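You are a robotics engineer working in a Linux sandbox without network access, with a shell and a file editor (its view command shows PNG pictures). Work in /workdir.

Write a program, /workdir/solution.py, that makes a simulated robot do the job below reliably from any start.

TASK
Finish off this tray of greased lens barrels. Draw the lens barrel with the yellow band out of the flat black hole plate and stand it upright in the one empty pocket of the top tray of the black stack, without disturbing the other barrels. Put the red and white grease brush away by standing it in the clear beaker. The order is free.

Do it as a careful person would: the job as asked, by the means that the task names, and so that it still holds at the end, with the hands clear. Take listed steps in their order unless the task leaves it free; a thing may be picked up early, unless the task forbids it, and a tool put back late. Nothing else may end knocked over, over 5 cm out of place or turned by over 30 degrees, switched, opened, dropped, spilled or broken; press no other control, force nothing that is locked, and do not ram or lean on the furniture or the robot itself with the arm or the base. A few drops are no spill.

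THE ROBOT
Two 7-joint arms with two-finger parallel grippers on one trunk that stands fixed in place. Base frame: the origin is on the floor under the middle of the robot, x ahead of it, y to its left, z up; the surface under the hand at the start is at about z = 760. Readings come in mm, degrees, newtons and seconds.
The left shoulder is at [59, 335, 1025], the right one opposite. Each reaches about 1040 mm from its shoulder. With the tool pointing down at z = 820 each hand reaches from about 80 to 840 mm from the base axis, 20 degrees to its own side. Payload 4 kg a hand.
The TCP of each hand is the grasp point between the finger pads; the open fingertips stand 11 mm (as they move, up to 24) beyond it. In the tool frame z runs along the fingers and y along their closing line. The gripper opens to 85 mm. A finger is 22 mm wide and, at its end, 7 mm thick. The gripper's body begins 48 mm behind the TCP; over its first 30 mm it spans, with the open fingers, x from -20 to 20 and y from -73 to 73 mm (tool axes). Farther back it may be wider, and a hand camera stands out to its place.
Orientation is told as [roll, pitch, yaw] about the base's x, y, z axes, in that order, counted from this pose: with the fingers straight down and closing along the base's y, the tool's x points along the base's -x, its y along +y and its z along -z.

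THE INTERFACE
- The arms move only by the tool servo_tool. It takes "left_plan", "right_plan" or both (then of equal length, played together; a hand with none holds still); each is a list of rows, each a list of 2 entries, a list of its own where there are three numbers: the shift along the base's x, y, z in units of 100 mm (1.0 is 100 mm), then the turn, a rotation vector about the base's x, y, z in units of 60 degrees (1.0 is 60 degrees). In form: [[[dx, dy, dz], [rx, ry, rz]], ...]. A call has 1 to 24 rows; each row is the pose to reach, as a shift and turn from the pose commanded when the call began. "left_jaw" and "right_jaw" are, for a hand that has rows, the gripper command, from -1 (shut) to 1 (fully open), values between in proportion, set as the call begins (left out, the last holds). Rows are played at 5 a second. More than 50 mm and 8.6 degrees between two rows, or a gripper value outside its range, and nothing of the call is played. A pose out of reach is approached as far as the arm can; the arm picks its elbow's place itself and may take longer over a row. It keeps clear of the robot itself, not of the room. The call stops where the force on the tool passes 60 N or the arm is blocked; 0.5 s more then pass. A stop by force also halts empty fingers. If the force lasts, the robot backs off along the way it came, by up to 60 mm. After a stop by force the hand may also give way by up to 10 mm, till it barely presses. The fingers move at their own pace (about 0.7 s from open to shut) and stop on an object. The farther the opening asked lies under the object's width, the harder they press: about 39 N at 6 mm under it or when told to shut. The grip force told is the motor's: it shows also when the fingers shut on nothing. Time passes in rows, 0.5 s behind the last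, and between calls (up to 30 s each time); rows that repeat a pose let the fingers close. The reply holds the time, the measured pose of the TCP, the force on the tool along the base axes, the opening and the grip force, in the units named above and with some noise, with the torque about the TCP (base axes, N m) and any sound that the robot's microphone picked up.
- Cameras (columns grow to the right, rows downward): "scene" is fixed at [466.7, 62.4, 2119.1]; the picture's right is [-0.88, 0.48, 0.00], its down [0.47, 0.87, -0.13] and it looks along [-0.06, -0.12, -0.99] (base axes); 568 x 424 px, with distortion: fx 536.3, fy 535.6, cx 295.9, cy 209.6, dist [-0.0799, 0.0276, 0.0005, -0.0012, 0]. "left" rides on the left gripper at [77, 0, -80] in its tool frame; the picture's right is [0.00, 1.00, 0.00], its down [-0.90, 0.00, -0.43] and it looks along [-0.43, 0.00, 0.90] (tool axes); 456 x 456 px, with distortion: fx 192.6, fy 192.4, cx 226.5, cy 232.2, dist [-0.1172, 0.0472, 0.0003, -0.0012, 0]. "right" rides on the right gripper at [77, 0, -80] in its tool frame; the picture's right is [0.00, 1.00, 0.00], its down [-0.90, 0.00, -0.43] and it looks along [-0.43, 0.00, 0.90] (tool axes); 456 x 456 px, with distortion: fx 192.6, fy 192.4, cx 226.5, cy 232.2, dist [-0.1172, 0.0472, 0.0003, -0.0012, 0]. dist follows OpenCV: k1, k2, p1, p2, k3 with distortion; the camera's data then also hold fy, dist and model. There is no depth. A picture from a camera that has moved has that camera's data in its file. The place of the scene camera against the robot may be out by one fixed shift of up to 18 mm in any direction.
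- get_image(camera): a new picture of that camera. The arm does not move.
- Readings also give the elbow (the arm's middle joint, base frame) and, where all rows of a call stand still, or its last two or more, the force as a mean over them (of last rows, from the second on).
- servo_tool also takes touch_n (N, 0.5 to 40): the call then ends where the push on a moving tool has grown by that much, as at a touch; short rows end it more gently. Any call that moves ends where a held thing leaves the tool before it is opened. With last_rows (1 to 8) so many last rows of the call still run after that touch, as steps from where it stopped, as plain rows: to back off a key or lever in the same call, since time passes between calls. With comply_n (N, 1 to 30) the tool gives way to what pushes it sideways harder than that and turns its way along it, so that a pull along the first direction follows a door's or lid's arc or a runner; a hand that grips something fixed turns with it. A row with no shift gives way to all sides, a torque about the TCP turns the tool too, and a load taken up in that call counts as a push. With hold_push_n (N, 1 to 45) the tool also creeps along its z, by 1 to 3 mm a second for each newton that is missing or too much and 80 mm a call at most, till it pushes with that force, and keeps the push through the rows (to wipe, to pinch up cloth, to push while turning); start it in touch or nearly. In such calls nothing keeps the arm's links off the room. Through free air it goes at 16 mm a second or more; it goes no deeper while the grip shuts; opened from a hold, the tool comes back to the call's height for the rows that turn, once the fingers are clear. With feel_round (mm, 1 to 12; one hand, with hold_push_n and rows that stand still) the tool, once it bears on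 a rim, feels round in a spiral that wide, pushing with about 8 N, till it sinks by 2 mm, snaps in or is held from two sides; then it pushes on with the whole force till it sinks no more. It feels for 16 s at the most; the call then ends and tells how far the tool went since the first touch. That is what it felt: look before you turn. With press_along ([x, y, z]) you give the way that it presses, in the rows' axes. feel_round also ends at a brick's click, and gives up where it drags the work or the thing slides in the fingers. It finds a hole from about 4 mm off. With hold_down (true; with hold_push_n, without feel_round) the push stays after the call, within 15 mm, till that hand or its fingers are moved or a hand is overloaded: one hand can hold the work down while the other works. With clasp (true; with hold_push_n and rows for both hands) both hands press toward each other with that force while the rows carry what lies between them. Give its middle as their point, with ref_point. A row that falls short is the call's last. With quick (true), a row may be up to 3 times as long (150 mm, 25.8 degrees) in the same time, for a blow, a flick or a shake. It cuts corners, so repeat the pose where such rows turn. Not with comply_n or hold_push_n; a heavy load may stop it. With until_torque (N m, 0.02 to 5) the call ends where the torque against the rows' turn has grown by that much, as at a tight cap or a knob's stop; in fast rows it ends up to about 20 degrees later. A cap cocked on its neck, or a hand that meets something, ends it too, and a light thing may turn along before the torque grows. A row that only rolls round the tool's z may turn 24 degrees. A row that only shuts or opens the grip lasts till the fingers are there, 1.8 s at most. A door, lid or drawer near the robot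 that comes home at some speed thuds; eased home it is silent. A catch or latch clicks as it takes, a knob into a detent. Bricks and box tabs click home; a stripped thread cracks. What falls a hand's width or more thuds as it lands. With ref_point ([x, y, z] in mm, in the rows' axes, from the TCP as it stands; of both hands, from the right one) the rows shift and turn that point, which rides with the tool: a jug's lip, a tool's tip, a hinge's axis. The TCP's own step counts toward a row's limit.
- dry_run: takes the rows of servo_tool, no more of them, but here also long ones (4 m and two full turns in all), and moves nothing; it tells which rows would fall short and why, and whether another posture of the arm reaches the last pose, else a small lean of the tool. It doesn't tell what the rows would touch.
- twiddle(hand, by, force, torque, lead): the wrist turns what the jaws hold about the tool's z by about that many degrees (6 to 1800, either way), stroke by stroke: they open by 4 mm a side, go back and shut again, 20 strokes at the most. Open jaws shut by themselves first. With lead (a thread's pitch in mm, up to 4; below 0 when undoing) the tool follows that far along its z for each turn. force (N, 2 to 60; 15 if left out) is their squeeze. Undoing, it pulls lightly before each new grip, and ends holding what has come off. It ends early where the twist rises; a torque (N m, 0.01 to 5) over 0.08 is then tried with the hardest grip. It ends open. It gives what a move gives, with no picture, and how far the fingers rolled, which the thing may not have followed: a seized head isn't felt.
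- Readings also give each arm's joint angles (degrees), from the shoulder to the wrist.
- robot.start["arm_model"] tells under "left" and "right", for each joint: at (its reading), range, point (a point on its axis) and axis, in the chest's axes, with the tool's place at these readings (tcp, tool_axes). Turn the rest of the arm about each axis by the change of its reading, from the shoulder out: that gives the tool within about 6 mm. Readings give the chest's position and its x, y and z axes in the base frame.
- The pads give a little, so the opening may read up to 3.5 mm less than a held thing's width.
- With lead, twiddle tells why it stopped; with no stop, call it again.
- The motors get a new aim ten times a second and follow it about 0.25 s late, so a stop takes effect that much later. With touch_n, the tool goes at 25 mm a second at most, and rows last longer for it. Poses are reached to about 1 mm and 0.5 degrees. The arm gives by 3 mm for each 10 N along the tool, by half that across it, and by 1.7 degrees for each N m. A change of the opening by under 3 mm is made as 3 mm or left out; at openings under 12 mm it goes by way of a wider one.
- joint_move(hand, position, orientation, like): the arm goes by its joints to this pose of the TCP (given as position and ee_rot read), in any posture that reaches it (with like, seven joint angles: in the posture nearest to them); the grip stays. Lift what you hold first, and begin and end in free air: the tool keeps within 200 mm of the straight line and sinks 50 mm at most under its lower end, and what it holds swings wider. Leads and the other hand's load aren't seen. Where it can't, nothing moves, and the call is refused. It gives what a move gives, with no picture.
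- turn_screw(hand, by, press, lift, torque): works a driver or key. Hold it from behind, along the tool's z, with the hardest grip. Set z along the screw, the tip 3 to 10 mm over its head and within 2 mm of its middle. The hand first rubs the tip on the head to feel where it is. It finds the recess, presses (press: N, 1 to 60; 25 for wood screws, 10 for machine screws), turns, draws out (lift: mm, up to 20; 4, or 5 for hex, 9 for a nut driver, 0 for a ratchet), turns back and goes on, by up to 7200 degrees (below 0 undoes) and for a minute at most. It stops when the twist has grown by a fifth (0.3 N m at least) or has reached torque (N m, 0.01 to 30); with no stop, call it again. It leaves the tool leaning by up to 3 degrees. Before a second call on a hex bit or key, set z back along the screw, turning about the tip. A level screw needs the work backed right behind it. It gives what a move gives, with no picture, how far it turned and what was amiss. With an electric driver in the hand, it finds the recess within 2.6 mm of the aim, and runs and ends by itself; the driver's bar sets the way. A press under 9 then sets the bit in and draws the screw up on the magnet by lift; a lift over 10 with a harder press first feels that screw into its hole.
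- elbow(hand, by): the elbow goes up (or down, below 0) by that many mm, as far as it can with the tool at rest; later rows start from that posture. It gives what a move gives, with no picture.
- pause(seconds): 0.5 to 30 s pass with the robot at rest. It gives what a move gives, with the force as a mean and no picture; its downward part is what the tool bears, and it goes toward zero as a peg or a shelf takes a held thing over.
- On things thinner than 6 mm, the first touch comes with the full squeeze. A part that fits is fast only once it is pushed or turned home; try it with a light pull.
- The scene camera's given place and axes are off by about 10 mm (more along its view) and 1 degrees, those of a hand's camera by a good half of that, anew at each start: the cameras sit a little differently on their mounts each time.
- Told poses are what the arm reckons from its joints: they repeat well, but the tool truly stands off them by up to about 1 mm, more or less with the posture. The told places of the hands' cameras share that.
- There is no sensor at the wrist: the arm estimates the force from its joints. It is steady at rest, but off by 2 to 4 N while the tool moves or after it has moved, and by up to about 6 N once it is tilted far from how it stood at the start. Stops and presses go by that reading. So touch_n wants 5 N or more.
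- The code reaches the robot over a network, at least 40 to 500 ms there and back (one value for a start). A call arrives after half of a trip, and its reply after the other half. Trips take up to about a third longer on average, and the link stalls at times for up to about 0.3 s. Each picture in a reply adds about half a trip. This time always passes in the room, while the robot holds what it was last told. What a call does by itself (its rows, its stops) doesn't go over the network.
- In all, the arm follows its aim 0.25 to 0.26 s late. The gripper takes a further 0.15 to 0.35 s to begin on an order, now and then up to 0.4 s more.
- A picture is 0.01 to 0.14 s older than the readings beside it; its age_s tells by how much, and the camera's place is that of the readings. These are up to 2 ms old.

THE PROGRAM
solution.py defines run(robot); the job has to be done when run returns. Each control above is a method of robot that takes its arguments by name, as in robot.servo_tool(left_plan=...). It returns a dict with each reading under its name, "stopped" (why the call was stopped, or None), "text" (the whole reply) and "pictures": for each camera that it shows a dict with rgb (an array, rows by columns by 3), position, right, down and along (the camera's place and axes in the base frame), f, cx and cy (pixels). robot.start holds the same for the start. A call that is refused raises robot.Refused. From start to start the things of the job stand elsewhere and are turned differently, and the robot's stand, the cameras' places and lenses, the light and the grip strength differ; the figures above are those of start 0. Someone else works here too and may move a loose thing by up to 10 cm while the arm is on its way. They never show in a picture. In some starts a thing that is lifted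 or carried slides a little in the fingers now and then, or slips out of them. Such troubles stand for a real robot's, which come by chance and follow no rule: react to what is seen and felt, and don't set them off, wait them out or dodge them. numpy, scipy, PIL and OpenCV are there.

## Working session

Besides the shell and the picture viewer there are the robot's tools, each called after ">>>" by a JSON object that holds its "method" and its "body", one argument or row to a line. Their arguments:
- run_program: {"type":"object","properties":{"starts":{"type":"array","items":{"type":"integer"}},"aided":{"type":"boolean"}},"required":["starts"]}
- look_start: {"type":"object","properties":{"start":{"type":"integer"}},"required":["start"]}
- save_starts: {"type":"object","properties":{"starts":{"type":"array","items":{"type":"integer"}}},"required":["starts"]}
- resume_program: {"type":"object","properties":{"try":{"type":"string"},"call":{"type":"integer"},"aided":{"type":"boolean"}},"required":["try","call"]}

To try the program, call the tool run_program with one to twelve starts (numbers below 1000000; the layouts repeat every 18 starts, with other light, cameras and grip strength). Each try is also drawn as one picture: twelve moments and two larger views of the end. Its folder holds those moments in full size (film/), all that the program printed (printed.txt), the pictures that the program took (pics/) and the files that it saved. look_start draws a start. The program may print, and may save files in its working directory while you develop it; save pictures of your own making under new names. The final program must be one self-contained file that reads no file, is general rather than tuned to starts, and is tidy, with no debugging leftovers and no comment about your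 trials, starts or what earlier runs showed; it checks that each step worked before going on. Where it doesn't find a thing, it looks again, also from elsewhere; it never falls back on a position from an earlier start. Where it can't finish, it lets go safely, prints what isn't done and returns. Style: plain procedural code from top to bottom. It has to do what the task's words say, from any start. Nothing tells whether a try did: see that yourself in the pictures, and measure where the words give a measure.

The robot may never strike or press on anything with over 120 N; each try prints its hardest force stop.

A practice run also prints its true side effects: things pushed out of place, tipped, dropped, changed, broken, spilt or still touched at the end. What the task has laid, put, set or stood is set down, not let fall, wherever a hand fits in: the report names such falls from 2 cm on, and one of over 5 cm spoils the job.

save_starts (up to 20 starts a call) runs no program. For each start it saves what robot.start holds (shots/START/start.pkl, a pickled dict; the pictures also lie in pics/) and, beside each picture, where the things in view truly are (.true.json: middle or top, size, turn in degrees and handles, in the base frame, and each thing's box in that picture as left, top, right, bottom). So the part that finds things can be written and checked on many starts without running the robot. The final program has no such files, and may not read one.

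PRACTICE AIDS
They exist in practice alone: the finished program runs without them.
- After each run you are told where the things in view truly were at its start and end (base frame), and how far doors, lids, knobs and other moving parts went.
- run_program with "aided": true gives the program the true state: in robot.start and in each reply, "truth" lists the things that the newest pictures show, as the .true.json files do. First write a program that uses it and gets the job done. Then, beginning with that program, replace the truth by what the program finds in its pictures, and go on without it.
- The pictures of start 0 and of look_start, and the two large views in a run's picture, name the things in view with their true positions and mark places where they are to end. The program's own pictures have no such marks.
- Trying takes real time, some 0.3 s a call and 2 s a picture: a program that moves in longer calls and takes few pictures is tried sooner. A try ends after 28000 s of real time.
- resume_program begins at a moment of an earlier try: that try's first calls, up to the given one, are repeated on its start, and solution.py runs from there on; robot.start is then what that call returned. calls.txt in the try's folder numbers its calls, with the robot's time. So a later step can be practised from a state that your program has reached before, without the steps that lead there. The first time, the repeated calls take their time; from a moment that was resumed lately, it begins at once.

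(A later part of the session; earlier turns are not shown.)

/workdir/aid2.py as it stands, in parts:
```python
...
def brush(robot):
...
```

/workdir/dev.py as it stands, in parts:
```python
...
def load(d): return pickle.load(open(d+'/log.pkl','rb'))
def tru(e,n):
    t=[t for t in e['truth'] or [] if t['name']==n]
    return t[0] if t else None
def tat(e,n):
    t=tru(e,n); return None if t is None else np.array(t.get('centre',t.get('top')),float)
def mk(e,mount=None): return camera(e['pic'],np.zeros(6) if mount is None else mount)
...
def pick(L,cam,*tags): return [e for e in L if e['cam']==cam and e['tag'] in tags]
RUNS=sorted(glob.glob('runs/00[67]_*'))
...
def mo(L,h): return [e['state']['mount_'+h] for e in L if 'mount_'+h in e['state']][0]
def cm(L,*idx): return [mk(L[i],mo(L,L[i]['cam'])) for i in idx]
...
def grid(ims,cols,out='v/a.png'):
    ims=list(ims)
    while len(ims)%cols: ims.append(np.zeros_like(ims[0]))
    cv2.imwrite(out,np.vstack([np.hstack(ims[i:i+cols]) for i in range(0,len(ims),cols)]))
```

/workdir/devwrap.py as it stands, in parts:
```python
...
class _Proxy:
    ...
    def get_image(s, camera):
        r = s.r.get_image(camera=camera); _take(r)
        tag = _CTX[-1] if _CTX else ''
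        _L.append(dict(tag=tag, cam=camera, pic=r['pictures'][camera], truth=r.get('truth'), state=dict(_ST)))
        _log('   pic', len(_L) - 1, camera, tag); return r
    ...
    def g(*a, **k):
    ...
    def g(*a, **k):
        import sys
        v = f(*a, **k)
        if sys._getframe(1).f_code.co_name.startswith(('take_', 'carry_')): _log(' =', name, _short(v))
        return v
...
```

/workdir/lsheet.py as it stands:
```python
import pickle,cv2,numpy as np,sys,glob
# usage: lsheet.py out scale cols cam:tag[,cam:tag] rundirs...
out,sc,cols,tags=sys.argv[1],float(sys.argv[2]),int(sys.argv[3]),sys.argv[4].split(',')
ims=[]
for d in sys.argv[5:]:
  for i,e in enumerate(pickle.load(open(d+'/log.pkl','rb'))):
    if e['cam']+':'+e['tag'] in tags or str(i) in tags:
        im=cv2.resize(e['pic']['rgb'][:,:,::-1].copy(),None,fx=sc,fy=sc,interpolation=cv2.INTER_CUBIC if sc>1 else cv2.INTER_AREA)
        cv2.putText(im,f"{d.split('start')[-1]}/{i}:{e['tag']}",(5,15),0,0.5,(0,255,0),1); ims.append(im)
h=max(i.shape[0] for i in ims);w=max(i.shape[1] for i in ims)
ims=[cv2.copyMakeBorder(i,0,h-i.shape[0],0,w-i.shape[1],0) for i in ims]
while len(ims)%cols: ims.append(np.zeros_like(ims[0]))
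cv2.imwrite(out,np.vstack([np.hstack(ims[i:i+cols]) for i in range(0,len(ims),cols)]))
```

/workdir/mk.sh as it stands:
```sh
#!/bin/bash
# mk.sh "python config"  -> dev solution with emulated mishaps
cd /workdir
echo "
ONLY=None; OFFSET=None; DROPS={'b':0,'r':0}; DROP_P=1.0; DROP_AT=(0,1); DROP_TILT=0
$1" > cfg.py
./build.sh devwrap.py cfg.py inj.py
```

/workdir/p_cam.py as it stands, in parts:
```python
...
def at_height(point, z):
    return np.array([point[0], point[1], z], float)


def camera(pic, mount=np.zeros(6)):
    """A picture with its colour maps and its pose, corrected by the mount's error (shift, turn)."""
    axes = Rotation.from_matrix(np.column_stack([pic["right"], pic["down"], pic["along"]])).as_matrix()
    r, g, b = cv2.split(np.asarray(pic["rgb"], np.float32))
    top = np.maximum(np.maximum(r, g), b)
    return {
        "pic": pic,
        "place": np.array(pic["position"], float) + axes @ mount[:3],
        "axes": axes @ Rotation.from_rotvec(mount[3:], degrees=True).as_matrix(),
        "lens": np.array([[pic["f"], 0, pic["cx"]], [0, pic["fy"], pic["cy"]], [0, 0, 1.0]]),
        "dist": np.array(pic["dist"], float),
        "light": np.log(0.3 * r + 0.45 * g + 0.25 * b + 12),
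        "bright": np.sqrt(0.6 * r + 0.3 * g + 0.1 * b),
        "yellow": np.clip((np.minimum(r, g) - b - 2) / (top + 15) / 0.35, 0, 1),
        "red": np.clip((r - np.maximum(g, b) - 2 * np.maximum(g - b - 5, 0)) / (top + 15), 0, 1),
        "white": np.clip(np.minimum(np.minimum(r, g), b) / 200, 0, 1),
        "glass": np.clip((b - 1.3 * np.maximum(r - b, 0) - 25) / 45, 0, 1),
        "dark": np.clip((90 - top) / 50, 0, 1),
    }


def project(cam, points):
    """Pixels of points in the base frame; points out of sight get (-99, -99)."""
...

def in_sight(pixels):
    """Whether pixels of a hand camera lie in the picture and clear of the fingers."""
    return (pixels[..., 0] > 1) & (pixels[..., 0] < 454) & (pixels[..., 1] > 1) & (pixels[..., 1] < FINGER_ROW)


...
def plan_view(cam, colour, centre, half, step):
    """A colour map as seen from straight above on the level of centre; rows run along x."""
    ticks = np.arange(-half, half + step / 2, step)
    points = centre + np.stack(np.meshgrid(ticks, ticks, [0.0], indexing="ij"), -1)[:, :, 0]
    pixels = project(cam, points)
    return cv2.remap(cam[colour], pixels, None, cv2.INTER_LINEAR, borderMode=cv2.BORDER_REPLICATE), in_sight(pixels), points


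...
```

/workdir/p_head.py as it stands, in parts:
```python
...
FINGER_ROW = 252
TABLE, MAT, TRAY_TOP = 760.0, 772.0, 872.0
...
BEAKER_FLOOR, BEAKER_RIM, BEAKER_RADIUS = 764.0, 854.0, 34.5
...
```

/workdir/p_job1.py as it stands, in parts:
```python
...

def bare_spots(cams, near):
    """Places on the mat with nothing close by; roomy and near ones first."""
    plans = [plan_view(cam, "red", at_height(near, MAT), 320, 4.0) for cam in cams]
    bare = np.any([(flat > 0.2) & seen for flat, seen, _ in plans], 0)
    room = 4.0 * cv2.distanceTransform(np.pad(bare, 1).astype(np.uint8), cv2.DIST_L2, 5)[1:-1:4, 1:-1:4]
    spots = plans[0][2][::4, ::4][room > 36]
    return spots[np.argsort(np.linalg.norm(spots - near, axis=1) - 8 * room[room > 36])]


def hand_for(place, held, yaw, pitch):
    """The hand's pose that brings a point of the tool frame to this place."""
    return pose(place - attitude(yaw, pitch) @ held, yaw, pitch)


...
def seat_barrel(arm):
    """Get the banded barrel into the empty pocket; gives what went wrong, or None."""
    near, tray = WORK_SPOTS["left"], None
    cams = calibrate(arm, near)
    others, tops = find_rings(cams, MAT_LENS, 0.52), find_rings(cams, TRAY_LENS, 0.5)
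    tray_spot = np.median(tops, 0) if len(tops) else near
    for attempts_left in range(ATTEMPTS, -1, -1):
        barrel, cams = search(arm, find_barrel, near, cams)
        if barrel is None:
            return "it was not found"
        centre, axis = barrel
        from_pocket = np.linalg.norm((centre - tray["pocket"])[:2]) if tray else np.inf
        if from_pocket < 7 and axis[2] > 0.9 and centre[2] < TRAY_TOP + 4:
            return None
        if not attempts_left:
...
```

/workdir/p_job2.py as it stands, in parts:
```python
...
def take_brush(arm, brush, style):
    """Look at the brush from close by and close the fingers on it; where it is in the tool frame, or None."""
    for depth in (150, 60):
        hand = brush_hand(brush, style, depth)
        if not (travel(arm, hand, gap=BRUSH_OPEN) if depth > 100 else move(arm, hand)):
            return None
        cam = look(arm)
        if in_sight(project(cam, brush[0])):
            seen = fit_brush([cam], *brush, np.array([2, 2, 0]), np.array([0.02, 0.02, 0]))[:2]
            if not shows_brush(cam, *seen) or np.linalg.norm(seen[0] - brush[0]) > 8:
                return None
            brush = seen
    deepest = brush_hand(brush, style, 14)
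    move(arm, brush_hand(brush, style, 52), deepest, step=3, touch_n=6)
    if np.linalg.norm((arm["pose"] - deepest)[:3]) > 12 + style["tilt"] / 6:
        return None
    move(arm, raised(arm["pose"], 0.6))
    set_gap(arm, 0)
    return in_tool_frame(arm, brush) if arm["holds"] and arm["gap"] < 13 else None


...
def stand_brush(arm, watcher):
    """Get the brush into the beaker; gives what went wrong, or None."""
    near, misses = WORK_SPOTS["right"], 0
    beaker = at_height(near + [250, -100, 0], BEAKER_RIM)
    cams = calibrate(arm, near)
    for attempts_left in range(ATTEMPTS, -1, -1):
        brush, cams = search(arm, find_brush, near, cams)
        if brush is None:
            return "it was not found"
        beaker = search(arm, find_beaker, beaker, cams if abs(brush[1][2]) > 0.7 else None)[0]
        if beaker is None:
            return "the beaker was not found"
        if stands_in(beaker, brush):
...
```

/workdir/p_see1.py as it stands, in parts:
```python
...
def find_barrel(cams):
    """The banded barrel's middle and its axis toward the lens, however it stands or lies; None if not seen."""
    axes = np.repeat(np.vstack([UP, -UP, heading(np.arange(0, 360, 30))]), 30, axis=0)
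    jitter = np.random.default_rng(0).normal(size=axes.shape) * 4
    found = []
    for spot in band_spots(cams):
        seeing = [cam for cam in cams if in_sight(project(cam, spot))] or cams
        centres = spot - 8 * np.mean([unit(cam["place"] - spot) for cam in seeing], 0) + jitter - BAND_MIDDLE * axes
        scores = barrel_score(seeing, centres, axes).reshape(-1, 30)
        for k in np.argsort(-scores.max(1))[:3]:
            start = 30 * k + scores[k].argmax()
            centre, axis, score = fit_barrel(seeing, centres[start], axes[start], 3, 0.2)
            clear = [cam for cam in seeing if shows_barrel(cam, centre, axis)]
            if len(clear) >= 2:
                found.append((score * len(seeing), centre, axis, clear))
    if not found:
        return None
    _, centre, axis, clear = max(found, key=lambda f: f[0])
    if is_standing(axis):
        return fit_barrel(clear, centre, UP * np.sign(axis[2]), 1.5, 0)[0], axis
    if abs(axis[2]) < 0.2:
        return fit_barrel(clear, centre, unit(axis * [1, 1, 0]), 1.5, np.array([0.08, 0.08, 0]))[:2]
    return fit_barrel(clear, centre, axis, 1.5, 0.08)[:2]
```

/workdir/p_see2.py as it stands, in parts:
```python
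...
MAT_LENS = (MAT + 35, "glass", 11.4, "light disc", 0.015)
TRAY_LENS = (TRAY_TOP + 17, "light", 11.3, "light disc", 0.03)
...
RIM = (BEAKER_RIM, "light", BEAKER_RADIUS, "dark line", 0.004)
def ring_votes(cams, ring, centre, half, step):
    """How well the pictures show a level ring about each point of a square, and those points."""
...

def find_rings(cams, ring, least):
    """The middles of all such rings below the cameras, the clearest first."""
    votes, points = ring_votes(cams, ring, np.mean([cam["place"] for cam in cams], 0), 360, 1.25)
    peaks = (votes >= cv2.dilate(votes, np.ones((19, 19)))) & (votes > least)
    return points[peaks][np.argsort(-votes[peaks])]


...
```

>>> {"method": "run_program", "body": {
  "starts": [1,5,8],
  "aided": true
}}

```text
start 1: the program ran to its end; ended at 80 s after 47 calls; force stops 0; side effects: none; picture: runs/012_start1/film.png
truly, at the start (base frame, mm): sample lens barrel middle [484.0, 44.0, 790.0], turned -90.0 degrees; front right pocket top [488.0, 167.0, 854.0], turned -77.0 degrees; grease brush middle [434.0, -211.0, 764.0], turned 65.0 degrees; beaker top [750.0, -170.0, 764.0], turned -90.0 degrees; lens barrel middle [478.0, 211.0, 872.0], turned -90.0 degrees; lens barrel middle [468.0, 255.0, 872.0], turned -90.0 degrees; lens barrel middle [533.0, 178.0, 872.0], turned -90.0 degrees; lens barrel middle [523.0, 222.0, 872.0], turned -90.0 degrees; lens barrel middle [513.0, 265.0, 872.0], turned -90.0 degrees; lens barrel middle [458.0, 299.0, 872.0], turned -90.0 degrees; lens barrel middle [578.0, 188.0, 872.0], turned -90.0 degrees; lens barrel middle [568.0, 232.0, 872.0], turned -90.0 degrees; lens barrel middle [503.0, 309.0, 872.0], turned -90.0 degrees; lens barrel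 middle [558.0, 276.0, 872.0], turned -90.0 degrees; top blister tray middle [562.0, 253.0, 862.0], turned -77.0 degrees; lens barrel middle [548.0, 320.0, 872.0], turned -90.0 degrees
truly, at the end (base frame, mm): sample lens barrel middle [487.0, 165.0, 872.0], turned -90.0 degrees; front right pocket top [488.0, 167.0, 854.0], turned -77.0 degrees; grease brush middle [434.0, -211.0, 764.0], turned 65.0 degrees; beaker top [750.0, -170.0, 764.0], turned -90.0 degrees; lens barrel middle [458.0, 298.0, 872.0], turned -90.0 degrees; lens barrel middle [503.0, 309.0, 872.0], turned -90.0 degrees; lens barrel middle [548.0, 319.0, 872.0], turned -90.0 degrees; lens barrel middle [468.0, 255.0, 872.0], turned -90.0 degrees; lens barrel middle [513.0, 265.0, 872.0], turned -90.0 degrees; greased lens barrel middle [592.0, 329.0, 872.0], turned -136.0 degrees; lens barrel middle [558.0, 275.0, 872.0], turned -90.0 degrees; greased lens barrel middle [602.0, 285.0, 872.0], turned -128.0 degrees; lens barrel middle [478.0, 211.0, 872.0], turned -90.0 degrees; lens barrel middle [523.0, 221.0, 872.0], turned -90.0 degrees; greased lens barrel middle [637.0, 340.0, 872.0], turned 155.0 degrees; top blister tray middle [563.0, 253.0, 862.0], turned -77.0 degrees
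offset [-2.3 -2.8]
40 true [484.  44. 790.] 0 err [-0. -0. -1.] tilt 11 ([45.0, 0.0], None, 0, [486.0, 163.0, 872.0], 45)
60 ['lower_barrel'] stopped in row 1 (left hand): it sank and bears again, or is held from two sides
60 feel [486.8, 165.6, 897.8]
t 80 pics 19 takes 1/0

start 5: the program ran to its end; ended at 147 s after 84 calls; force stops 0; side effects: none; picture: runs/012_start5/film.png
truly, at the start (base frame, mm): sample lens barrel middle [584.0, 94.0, 790.0], turned -90.0 degrees; front right pocket top [588.0, 217.0, 854.0], turned -77.0 degrees; grease brush middle [534.0, -161.0, 764.0], turned 65.0 degrees; beaker top [850.0, -120.0, 764.0], turned -90.0 degrees; lens barrel middle [578.0, 261.0, 872.0], turned -90.0 degrees; lens barrel middle [568.0, 305.0, 872.0], turned -90.0 degrees; lens barrel middle [558.0, 349.0, 872.0], turned -90.0 degrees; lens barrel middle [623.0, 272.0, 872.0], turned -90.0 degrees; lens barrel middle [633.0, 228.0, 872.0], turned -90.0 degrees; lens barrel middle [613.0, 315.0, 872.0], turned -90.0 degrees; folded white wipe middle [507.0, -91.0, 765.0], its own corners [[511.0, -29.0, 761.0], [504.0, -29.0, 762.0], [500.0, -31.0, 763.0], [511.0, -33.0, 764.0]], 28% lying open; lens barrel middle [603.0, 359.0, 872.0], turned -90.0 degrees; black mesh dust cover middle [562.0, -321.0, 794.0], its own corners [[497.0, -278.0, 762.0], [458.0, -376.0, 763.0], [656.0, -420.0, 765.0], [654.0, -228.0, 762.0]], 65% lying open; lens barrel middle [668.0, 282.0, 872.0], turned -90.0 degrees; lens barrel middle [534.0, 128.0, 790.0], turned -150.0 degrees; lens barrel middle [678.0, 238.0, 872.0], turned -90.0 degrees
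truly, at the end (base frame, mm): sample lens barrel middle [584.0, 216.0, 872.0], turned -89.0 degrees; front right pocket top [585.0, 216.0, 854.0], turned -78.0 degrees; grease brush middle [534.0, -161.0, 764.0], turned 65.0 degrees; beaker top [850.0, -120.0, 764.0], turned -90.0 degrees; lens barrel middle [557.0, 348.0, 872.0], turned -91.0 degrees; lens barrel middle [566.0, 304.0, 872.0], turned -91.0 degrees; lens barrel middle [602.0, 358.0, 872.0], turned -91.0 degrees; lens barrel middle [611.0, 314.0, 872.0], turned -91.0 degrees; lens barrel middle [576.0, 260.0, 872.0], turned -91.0 degrees; lens barrel middle [647.0, 368.0, 872.0], turned -91.0 degrees; clear tray cover middle [569.0, -559.0, 858.0], turned -100.0 degrees; lens barrel middle [621.0, 270.0, 872.0], turned -91.0 degrees; clear tray cover middle [569.0, -559.0, 850.0], turned -100.0 degrees; lens barrel middle [656.0, 324.0, 872.0], turned -91.0 degrees; clear tray cover middle [569.0, -559.0, 841.0], turned -100.0 degrees; clear tray cover middle [569.0, -558.0, 833.0], turned -100.0 degrees
truly, parts that move: loupe case lid turns from 0 (shut) to 100 (open) degrees: -0 at the start, -0 to -0 on the way, -0 at the end
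56 ['seat_barrel'] left short
offset [ 0.4 -4.3]
98 true [584.  94. 790.] 0 err [-1.  0. -0.] tilt 9 ([45.0, 0.0], None, 0, [586.0, 212.0, 872.0], 45)
121 ['lower_barrel'] stopped in row 1 (left hand): it sank and bears again, or is held from two sides
121 feel [586.9, 213.3, 910.9]
127 ['lower_barrel'] stopped in row 1 (left hand): it sank and bears again, or is held from two sides
127 feel [583.6, 216.1, 898.2]
139 ['seat_barrel'] left short
t 147 pics 37 takes 1/0

start 8: the program ran to its end; ended at 72 s after 47 calls; force stops 0; side effects: none; picture: runs/012_start8/film.png
truly, at the start (base frame, mm): sample lens barrel middle [484.0, 44.0, 790.0], turned -90.0 degrees; front right pocket top [488.0, 167.0, 854.0], turned -77.0 degrees; grease brush middle [434.0, -211.0, 764.0], turned 65.0 degrees; beaker top [750.0, -170.0, 764.0], turned -90.0 degrees; lens barrel middle [478.0, 211.0, 872.0], turned -90.0 degrees; lens barrel middle [468.0, 255.0, 872.0], turned -90.0 degrees; lens barrel middle [523.0, 222.0, 872.0], turned -90.0 degrees; lens barrel middle [533.0, 178.0, 872.0], turned -90.0 degrees; lens barrel middle [513.0, 265.0, 872.0], turned -90.0 degrees; lens barrel middle [458.0, 299.0, 872.0], turned -90.0 degrees; lens barrel middle [503.0, 309.0, 872.0], turned -90.0 degrees; lens barrel middle [568.0, 232.0, 872.0], turned -90.0 degrees; lens barrel middle [578.0, 188.0, 872.0], turned -90.0 degrees; lens barrel middle [558.0, 276.0, 872.0], turned -90.0 degrees; top blister tray middle [562.0, 253.0, 862.0], turned -77.0 degrees; lens barrel middle [548.0, 320.0, 872.0], turned -90.0 degrees
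truly, at the end (base frame, mm): sample lens barrel middle [487.0, 168.0, 872.0], turned -90.0 degrees; front right pocket top [488.0, 167.0, 854.0], turned -77.0 degrees; grease brush middle [434.0, -211.0, 764.0], turned 65.0 degrees; beaker top [750.0, -170.0, 764.0], turned -90.0 degrees; lens barrel middle [458.0, 299.0, 872.0], turned -90.0 degrees; lens barrel middle [503.0, 309.0, 872.0], turned -90.0 degrees; lens barrel middle [548.0, 320.0, 872.0], turned -90.0 degrees; lens barrel middle [468.0, 255.0, 872.0], turned -90.0 degrees; lens barrel middle [513.0, 265.0, 872.0], turned -90.0 degrees; greased lens barrel middle [592.0, 330.0, 872.0], turned -136.0 degrees; lens barrel middle [558.0, 276.0, 872.0], turned -90.0 degrees; greased lens barrel middle [602.0, 286.0, 872.0], turned -128.0 degrees; lens barrel middle [478.0, 211.0, 872.0], turned -90.0 degrees; lens barrel middle [523.0, 222.0, 872.0], turned -90.0 degrees; greased lens barrel middle [637.0, 340.0, 872.0], turned 154.0 degrees; top blister tray middle [562.0, 253.0, 862.0], turned -77.0 degrees
offset [-2.8  1.2]
35 true [484.  44. 790.] 0 err [-0.  0. -2.] tilt 12 ([45.0, 0.0], None, 0, [486.0, 168.0, 872.0], 45)
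54 ['lower_barrel'] stopped in row 1 (left hand): it sank and bears again, or is held from two sides
54 feel [488.2, 168.3, 896.6]
t 72 pics 19 takes 1/0
```

```bash
cd /workdir && grep -n "find_\|short\|out of reach\|mount" runs/012_start5/log.txt | cut -c1-190; grep "   l " runs/012_start5/log.txt | sed -n 9,14p | cut -c1-150; python3 lsheet.py v/a.png 0.6 4 8,9,10,11,12,13,14,15 runs/012_start5
```

```text
25:  27.0   mount [-5.17, -4.04, 1.98, 0.08, -0.54, 0.04]
26:  27.0  = find_rings (807.0, 'glass') array(12, 3) cpu 0.38
27:  27.0  = find_rings (889.0, 'light') [] cpu 0.38
28:  27.0  = find_barrel  [[583.35, 94.43, 789.57], [0.02, 0.16, 0.99]] cpu 1.21
37:  40.5  = find_rings (889.0, 'light') [] cpu 0.20
38:  40.5  = find_rings (872.0, 'light') [] cpu 0.20
39:  40.5  = find_tray  None cpu 0.39
48:  52.4  = find_rings (889.0, 'light') [] cpu 0.21
49:  52.4  = find_rings (872.0, 'light') [] cpu 0.21
50:  52.4  = find_tray  None cpu 0.41
51:  55.6    l 7 [ 462.7 -125.6  979.2] [  0. -15. 118.] gap 85.1 0.2 F [-0.7  1.5 -1. ] [ 50  65   3  12   1 118  14]  ['left hand out of reach, approached as far as the arm can: row 5 (row
59:  64.7  = find_rings (889.0, 'light') [] cpu 0.21
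60:  64.7  = find_rings (872.0, 'light') [] cpu 0.20
61:  64.7  = find_tray  None cpu 0.41
68:  76.0  = find_rings (889.0, 'light') array(6, 3) cpu 0.16
69:  76.0  = find_rings (872.0, 'light') [] cpu 0.15
70:  76.0  = find_tray  None cpu 0.30
77:  84.8  = find_rings (889.0, 'light') [] cpu 0.15
78:  84.8  = find_rings (872.0, 'light') [] cpu 0.15
79:  84.8  = find_tray  None cpu 0.30
88:  97.9  = find_rings (889.0, 'light') array(11, 3) cpu 0.21
89:  97.9  = find_rings (872.0, 'light') [[585.31, 217.17, 872.0], [630.31, 227.17, 872.0]] cpu 0.19
91:  97.9  = find_tray  {'pocket': [585.92, 216.53, 872.0], 'tops': 'array(11, 3)'} cpu 0.42
92:  97.9  = find_rings (807.0, 'glass') array(12, 3) cpu 0.37
131: 139.4    l 9 [ 610.5  200.3 1053.9] [  0.  -13.9 151.1] gap 34.4 0.0 F [-0.3  1.2  1.2] [ 23  53  36  26 -23 118  24]  ['left hand out of reach, approached as far as the arm can: row 8 
133: 139.4  = find_barrel  [[583.49, 215.83, 870.93], [-0.09, 0.19, 0.98]] cpu 0.22
  31.5    l 3 [550.    9.1 979.6] [  0.2 -15.  132. ] gap 85.1 0.0 F [-0.2  0.7 -0.2] [ 36  56   5  30   0 108  15]  
  34.7    l 9 [516.4 139.5 980.3] [-0.2 30.  96.9] gap 85.1 0.1 F [ 1.6 -0.3  0.7] [-15  27 -29  97 -20  52  85]  
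  37.9    l 9 [514.4  -5.7 979.9] [ -0.2 -18.3  67.3] gap 85.1 0.1 F [-0.7  0.6 -0.2] [ 39  44 -15  58  26  89  60]  
  40.5    l 7 [494.5  16.3 981. ] [  0.1 -18.2  21.9] gap 85.1 0.1 F [0.8 0.4 0.3] [ 29  31 -26  83  34  67  94]  
  43.3    l 4 [413.8  65.1 979.3] [ -0.1 -17.6  22.1] gap 85.1 0.0 F [-1.  -0.2 -1.4] [ 27  20 -28 101  31  60  89]  
  46.0    l 7 [434.6  44.1 979.8] [  0.3 -17.9  66.8] gap 85.1 0.1 F [-1.   2.2 -0.3] [ 37  32 -18  81  25  80  53]  
```

View /workdir/v/a.png

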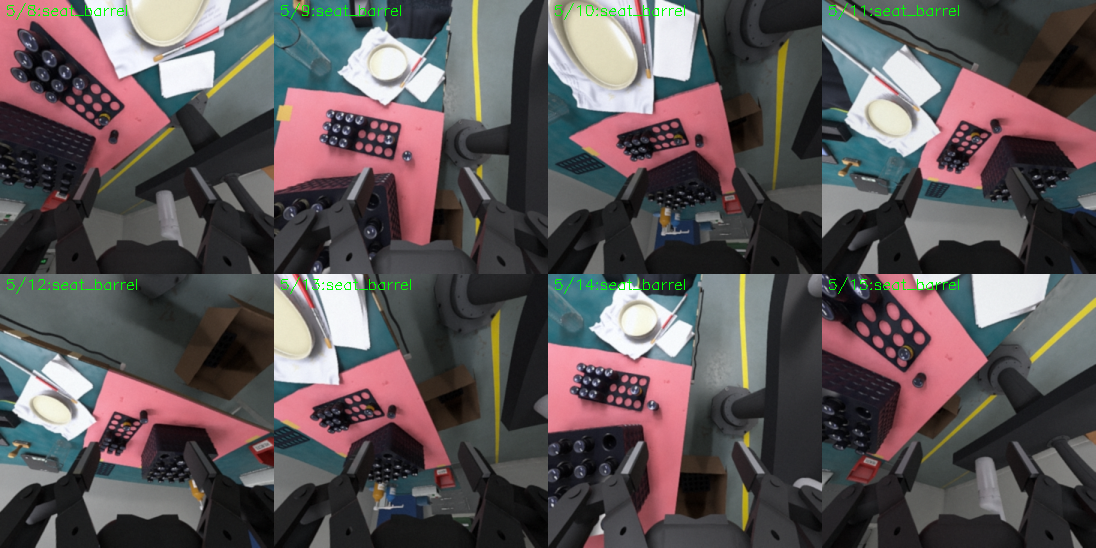

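```bash
cd /workdir && ls shots | head -30 | tr '\n' ' '; cat > t_x.py <<'E'
exec(open('dev.py').read())
ims=[]
for d in ['runs/007_start100','runs/006_start5']:
    L=load(d); e=[e for e in L if e['cam']=='scene'][-1]; ims.append(e['pic']['rgb'][:,:,::-1])
grid(ims,2)
E
python3 t_x.py
```

```text
0 1 10 11 12 13 14 15 16 17 2 3 4 5 6 7 8 9 
```

View /workdir/v/a.png

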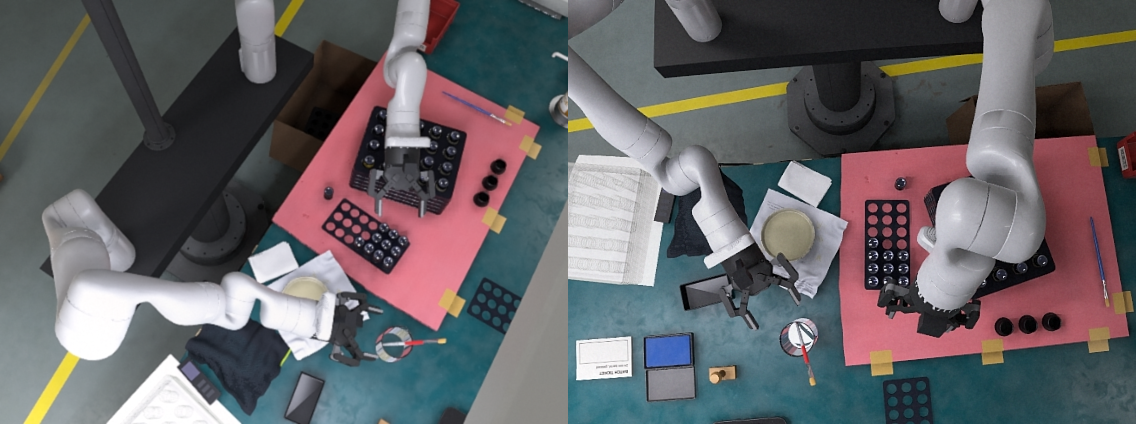

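```bash
cd /workdir && cat > t_x.py <<'E'
exec(open('dev.py').read())
import json
def mat_middle(cam):
    flat, _, points = plan_view(cam, "red", np.array([600, 0, MAT]), 700, 5.0)
    _, labels, stats, _ = cv2.connectedComponentsWithStats(cv2.morphologyEx((flat > 0.2).astype(np.uint8), cv2.MORPH_OPEN, np.ones((3, 3))))
    mat = points[labels == 1 + stats[1:, cv2.CC_STAT_AREA].argmax()]
    return (mat.min(0) + mat.max(0)) / 2
_is=in_sight
def sc_sight(p): return (p[...,0]>1)&(p[...,0]<566)&(p[...,1]>1)&(p[...,1]<422)
items=[]
for k in range(18):
    st=pickle.load(open(f'shots/{k}/start.pkl','rb')); T=json.load(open(glob.glob(f'shots/{k}/**/*scene*.true.json',recursive=True)[0]))
    T=T if isinstance(T,list) else T.get('things',T)
    items.append((k,st['pictures']['scene'],T))
for k,pic,T in items:
    cam=camera(pic); g=lambda n:next((np.array(t.get('centre',t.get('top')),float) for t in T if t['name']==n),np.full(3,np.nan))
    in_sight=sc_sight
    v,p=ring_votes([cam],RIM,np.array([650,-100,0.]),400,1.25)
    peaks=(v>=cv2.dilate(v,np.ones((19,19))))&(v>0.2); P=p[peaks]; V=v[peaks]; ok=np.linalg.norm((P-g('beaker'))[:,:2],axis=1)<45
    print(k,(mat_middle(cam)-g('top blister tray'))[:2].round(),V[ok].max().round(2) if ok.any() else None,V[~ok].max().round(2))
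in_sight=_is
for d in RUNS+sorted(glob.glob('runs/01[01]*')):
    L=load(d); cams=[mk(e,M[d,'right'] if d in RUNS else mo(L,'right')) for e in pick(L,'right','cal','calibrate')]
    b=[tat(e,'beaker') for e in L if tru(e,'beaker')][0]
    v,p=ring_votes(cams,RIM,np.array([600,-100,0.]),360,1.25)
    peaks=(v>=cv2.dilate(v,np.ones((19,19))))&(v>0.1); P=p[peaks]; V=v[peaks]; ok=np.linalg.norm((P-b)[:,:2],axis=1)<25
    print(d[5:],b[:2],V[ok].max().round(2) if ok.any() else None,V[~ok].max().round(2),end=' ; ')
E
python3 t_x.py
```

```text
0 [130.  52.] 0.6 0.35
1 [236.  47.] 0.64 0.42
2 [18. -3.] 0.74 0.51
3 [133.  52.] 0.79 0.39
4 [26. 22.] 0.78 0.4
5 [nan nan] 0.85 0.38
6 [200.  67.] 0.7 0.35
7 [-2. 37.] 0.6 0.37
8 [163.  54.] 0.83 0.44
9 [248. -26.] 0.73 0.38
10 [263.  -6.] 0.65 0.35
11 [53.  7.] 0.73 0.37
12 [  3. -18.] 0.72 0.37
13 [166.  92.] 0.81 0.4
14 [ 26. -13.] 0.84 0.54
15 [56. 66.] 0.73 0.54
16 [33. 44.] 0.81 0.42
17 [43. 34.] 0.76 0.46
006_start12 [ 858. -118.] None 0.25 ; 006_start14 [ 751. -130.] None 0.21 ; 006_start15 [ 750. -170.] None 0.2 ; 006_start2 [ 750. -270.] None 0.22 ; 006_start5 [ 850. -120.] None 0.27 ; 006_start7 [ 873. -122.] None 0.25 ; 007_start100 [ 750. -170.] None 0.22 ; 007_start1009 [ 750. -170.] None 0.22 ; 007_start201 [ 803. -165.] None 0.21 ; 007_start302 [ 751. -130.] None 0.24 ; 007_start403 [ 873. -122.] None 0.24 ; 007_start504 [ 700. -170.] None 0.23 ; 007_start605 [ 800. -120.] None 0.25 ; 007_start706 [ 801. -131.] None 0.24 ; 007_start807 [ 750. -170.] None 0.24 ; 007_start908 [ 750. -170.] None 0.22 ; 010_start1 [ 750. -170.] 0.54 0.3 ; 011_start12 [ 858. -118.] None 0.26 ; 011_start2 [ 750. -270.] 0.24 0.22 ; 011_start201 [ 803. -165.] 0.36 0.28 ; 011_start908 [ 750. -170.] 0.64 0.3 ; 
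```

```bash
cd /workdir && cat > t_x.py <<'E'
exec(open('dev.py').read())
import json
def mat_middle(cam):
    flat, _, points = plan_view(cam, "red", np.array([600, 0, MAT]), 700, 5.0)
    mat = points[cv2.erode(flat, np.ones((5, 5))) > 0.2]
    return np.percentile(mat, [10, 90], axis=0).mean(0)
for k in range(18):
    st=pickle.load(open(f'shots/{k}/start.pkl','rb')); T=json.load(open(glob.glob(f'shots/{k}/**/*scene*.true.json',recursive=True)[0]))
    T=T if isinstance(T,list) else T.get('things',T)
    cam=camera(st['pictures']['scene']); g=lambda n:next((np.array(t.get('centre',t.get('top')),float) for t in T if t['name']==n),np.full(3,np.nan))
    print(k,(mat_middle(cam)-g('top blister tray'))[:2].round(),(mat_middle(cam)-g('sample lens barrel'))[:2].round(),cam['place'].round(),st['pictures']['scene']['rgb'].shape)
E
python3 t_x.py
```

```text
0 [58. 72.] [136. 281.] [ 467.   62. 2119.] (424, 568, 3)
1 [183.  54.] [261. 264.] [ 535.   75. 1762.] (424, 568, 3)
2 [ 10. -18.] [ 88. 191.] [ 264. -118. 1753.] (424, 568, 3)
3 [107.  40.] [185. 248.] [ 578.   62. 1785.] (424, 568, 3)
4 [30. 14.] [108. 224.] [ 670.   -6. 1756.] (424, 568, 3)
5 [nan nan] [ 66. 194.] [ 735.   25. 1760.] (424, 568, 3)
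6 [190. 117.] [268. 326.] [ 682.   37. 1768.] (424, 568, 3)
7 [-7. 20.] [ 71. 228.] [ 554. -198. 1791.] (424, 568, 3)
8 [123.  37.] [201. 246.] [ 653.  190. 1716.] (424, 568, 3)
9 [156.  -8.] [234. 201.] [ 705.  -39. 1745.] (424, 568, 3)
10 [243.  61.] [321. 271.] [ 558.   48. 1765.] (424, 568, 3)
11 [58.  2.] [136. 211.] [ 550. -141. 1765.] (424, 568, 3)
12 [  0. -13.] [ 78. 196.] [ 575.    4. 1786.] (424, 568, 3)
13 [188. 107.] [266. 316.] [ 689.   67. 1745.] (424, 568, 3)
14 [ 20. -16.] [ 98. 194.] [ 769.   54. 2113.] (424, 568, 3)
15 [30. 24.] [108. 234.] [ 815. -123. 2074.] (424, 568, 3)
16 [ 13. -20.] [ 91. 188.] [ 760.  -55. 1729.] (424, 568, 3)
17 [26.  4.] [104. 214.] [ 703.  -32. 1743.] (424, 568, 3)
```

```bash
cd /workdir && python3 - <<'E'
def sub(f,a,b,n=1):
    s=open(f).read(); assert a in s,(f,a); open(f,'w').write(s.replace(a,b))
sub('p_cam.py','''def in_sight(pixels):
    """Whether pixels of a hand camera lie in the picture and clear of the fingers."""
    return (pixels[..., 0] > 1) & (pixels[..., 0] < 454) & (pixels[..., 1] > 1) & (pixels[..., 1] < FINGER_ROW)
''','''def in_sight(cam, pixels):
    """Whether pixels lie in the picture and, for a hand's camera, clear of the fingers."""
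    return ((pixels > 1) & (pixels < cam["sight"])).all(-1)
''')
sub('p_cam.py','''def camera(pic, mount=np.zeros(6)):
    """A picture with its colour maps and its pose, corrected by the mount's error (shift, turn)."""''','''def camera(pic, mount=None):
    """A picture with its colour maps and its pose; that of a hand's camera is corrected by its mount (shift, turn)."""
    rows, columns = pic["rgb"].shape[:2]
    rows, mount = (rows, np.zeros(6)) if mount is None else (FINGER_ROW, mount)''')
sub('p_cam.py','''        "pic": pic,
''','''        "pic": pic,
        "sight": (columns - 2, rows),
''')
sub('p_cam.py','''    return cv2.remap(cam[colour], pixels, None, cv2.INTER_LINEAR, borderMode=cv2.BORDER_REPLICATE), in_sight(pixels), points''','''    flat = cv2.remap(cam[colour], pixels, None, cv2.INTER_LINEAR, borderMode=cv2.BORDER_REPLICATE)
    return flat, in_sight(cam, pixels), points''')
sub('p_see1.py','in_sight(project(cam, spot))','in_sight(cam, project(cam, spot))')
sub('p_job2.py','in_sight(project(cam, brush[0]))','in_sight(cam, project(cam, brush[0]))')
E
cat > t_x.py <<'E'
exec(open('dev.py').read())
import json
def mat_middle(cam):
    flat, seen, points = plan_view(cam, "red", np.array([600, 0, MAT]), 700, 5.0)
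    mat = points[cv2.erode(flat * seen, np.ones((5, 5))) > 0.2]
    return np.percentile(mat, [10, 90], axis=0).mean(0)
ims=[]
for k in range(18):
    st=pickle.load(open(f'shots/{k}/start.pkl','rb')); T=json.load(open(glob.glob(f'shots/{k}/**/*scene*.true.json',recursive=True)[0]))
    T=T if isinstance(T,list) else T.get('things',T)
    cam=camera(st['pictures']['scene']); g=lambda n:next((np.array(t.get('centre',t.get('top')),float) for t in T if t['name']==n),np.full(3,np.nan))
    c=g('sample lens barrel')+[78,209,0]
    v,p=ring_votes([cam],TRAY_LENS,np.array([600,0,0.]),500,1.25)
    peaks=(v>=cv2.dilate(v,np.ones((19,19))))&(v>0.5); P=p[peaks]
    print(k,(mat_middle(cam)-c)[:2].round(),len(P),(np.median(P,0)-c)[:2].round() if len(P) else None)
    ims.append(cv2.resize(st['pictures']['scene']['rgb'][:,:,::-1],None,fx=.35,fy=.35,interpolation=cv2.INTER_AREA))
grid(ims,6)
E
python3 t_x.py
```

```text
0 [ 18. -58.] 63 [  76. -213.]
1 [  38. -210.] 50 [  19. -219.]
2 [ 10. -18.] 54 [  34. -212.]
3 [  33. -190.] 57 [  36. -213.]
4 [30. 14.] 50 [  30. -175.]
5 [-12. -16.] 53 [  -7. -196.]
6 [ -4. -36.] 47 [  17. -169.]
7 [-10.  -6.] 69 [  26. -229.]
8 [  -4. -183.] 39 [ -17. -202.]
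9 [-10. -33.] 47 [ -14. -206.]
10 [  0. -60.] 39 [   4. -206.]
11 [58.  2.] 65 [  82. -200.]
12 [  0. -13.] 70 [  38. -206.]
13 [-20. -38.] 41 [ -10. -180.]
14 [ 20. -16.] 59 [  46. -198.]
15 [26. 14.] 53 [  37. -177.]
16 [ 13. -33.] 55 [  24. -219.]
17 [26.  2.] 58 [  30. -190.]
```

View /workdir/v/a.png

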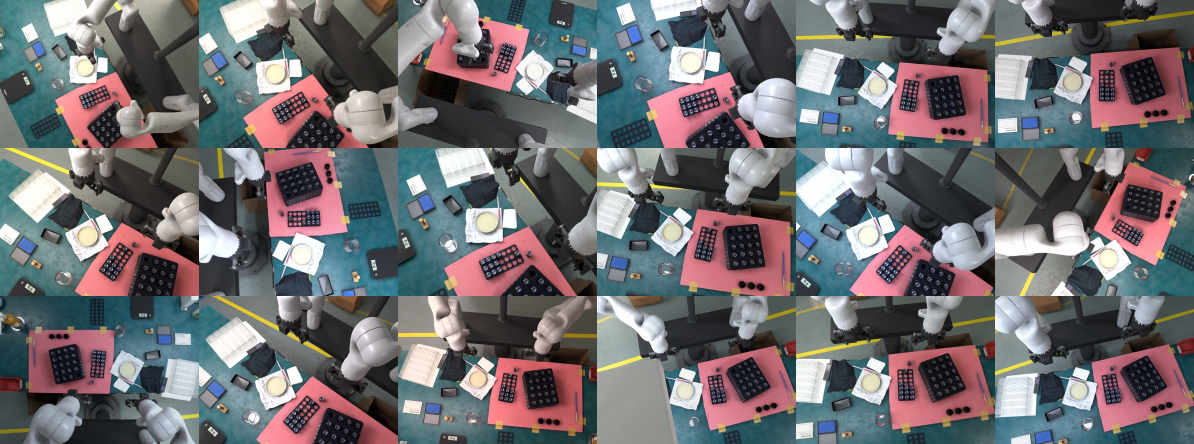

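```bash
cd /workdir && cat > t_x.py <<'E'
exec(open('dev.py').read())
ims=[]
for d in sorted(glob.glob('runs/01[012]*')):
    L=load(d); cams=cm(L,*range(8)); c=tat(L[0],'sample lens barrel')+[78,209,0]
    plans=[plan_view(cam,"red",np.array([530,30,MAT]),560,4.0) for cam in cams]
    bare=np.any([(flat>0.2)&seen for flat,seen,_ in plans],0).astype(np.uint8)
    bare=cv2.morphologyEx(bare,cv2.MORPH_OPEN,np.ones((7,7)))
    n,lab,st,_=cv2.connectedComponentsWithStats(bare); m=lab==1+st[1:,4].argmax()
    P=plans[0][2][m]
    print(d,((P.min(0)+P.max(0))/2-c)[:2].round(),(np.percentile(plans[0][2][bare>0],[3,97],axis=0).mean(0)-c)[:2].round())
    ims.append(np.dstack([bare*255,m*255,bare*255]).astype(np.uint8))
grid(ims,4)
E
python3 t_x.py
```

```text
runs/010_start1 [ 22. -15.] [ 20. -35.]
runs/011_start12 [20. -5.] [ 16. -19.]
runs/011_start2 [16. -7.] [ 18. -13.]
runs/011_start201 [22. -9.] [ 20. -27.]
runs/011_start908 [ 22. -13.] [ 22. -35.]
runs/012_start1 [ 20. -13.] [ 18. -35.]
runs/012_start5 [ 20. -33.] [  4. -53.]
runs/012_start8 [ 18. -11.] [ 22. -27.]
```

View /workdir/v/a.png

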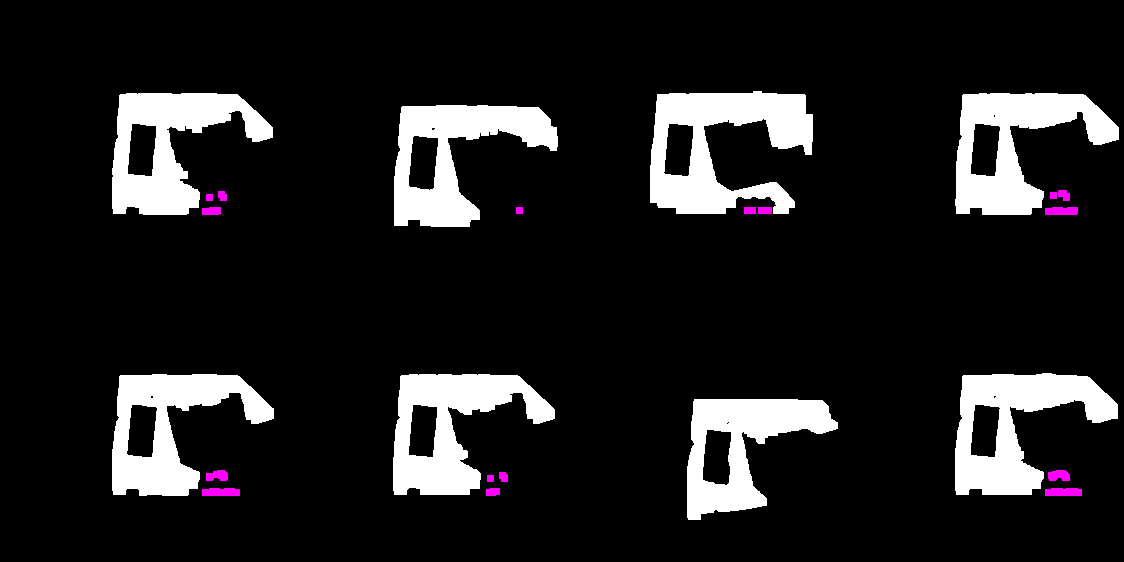

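```bash
cd /workdir && python3 - <<'E'
def sub(f,a,b,n=1):
    s=open(f).read(); assert a in s,(f,a); open(f,'w').write(s.replace(a,b))
s=open('p_job1.py').read()
a=s.index('def bare_spots'); b=s.index('def hand_for')
open('p_job1.py','w').write(s[:a]+s[b:])
open('p_see2.py','a').write('''

def bare_mat(cams, near):
    """Points of the mat where nothing stands, and how much room there is round each."""
    plans = [plan_view(cam, "red", at_height(near, MAT), 560, 4.0) for cam in cams]
    bare = np.any([(flat > 0.2) & seen for flat, seen, _ in plans], 0)
    room = 4.0 * cv2.distanceTransform(np.pad(bare, 1).astype(np.uint8), cv2.DIST_L2, 5)[1:-1:4, 1:-1:4]
    return plans[0][2][::4, ::4][room > 14], room[room > 14]


def bare_spots(cams, near):
    """Places to set a barrel down on the mat; roomy and near ones first."""
    spots, room = bare_mat(cams, near)
    order = np.argsort(np.linalg.norm(spots - near, axis=1) - 8 * room)
    return spots[order[room[order] > 36]]
''')
sub('p_job1.py','''    others, tops = find_rings(cams, MAT_LENS, 0.52), find_rings(cams, TRAY_LENS, 0.5)
    tray_spot = np.median(tops, 0) if len(tops) else near
''','''    others, mat = find_rings(cams, MAT_LENS, 0.52), bare_mat(cams, near)[0]
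    tray_spot = at_height(np.percentile(mat, [2, 98], axis=0).mean(0) if len(mat) else near, TRAY_TOP)
''')
sub('p_see2.py','def find_rings(cams, ring, least):','def find_rings(cams, ring, least, half=360):')
sub('p_see2.py','for cam in cams], 0), 360, 1.25)','for cam in cams], 0), half, 1.25)')
sub('p_job2.py','''    beaker = at_height(near + [250, -100, 0], BEAKER_RIM)
''','''    rims = find_rings([camera(arm["robot"].get_image(camera="scene")["pictures"]["scene"])], RIM, 0.4, 700)
    beaker = rims[0] if len(rims) else near
''')
E
./mk.sh "ONLY='barrel'; DROPS={'b':2,'r':0}; DROP_AT=(0.1,1.0)"
```

```text
(no output)
```

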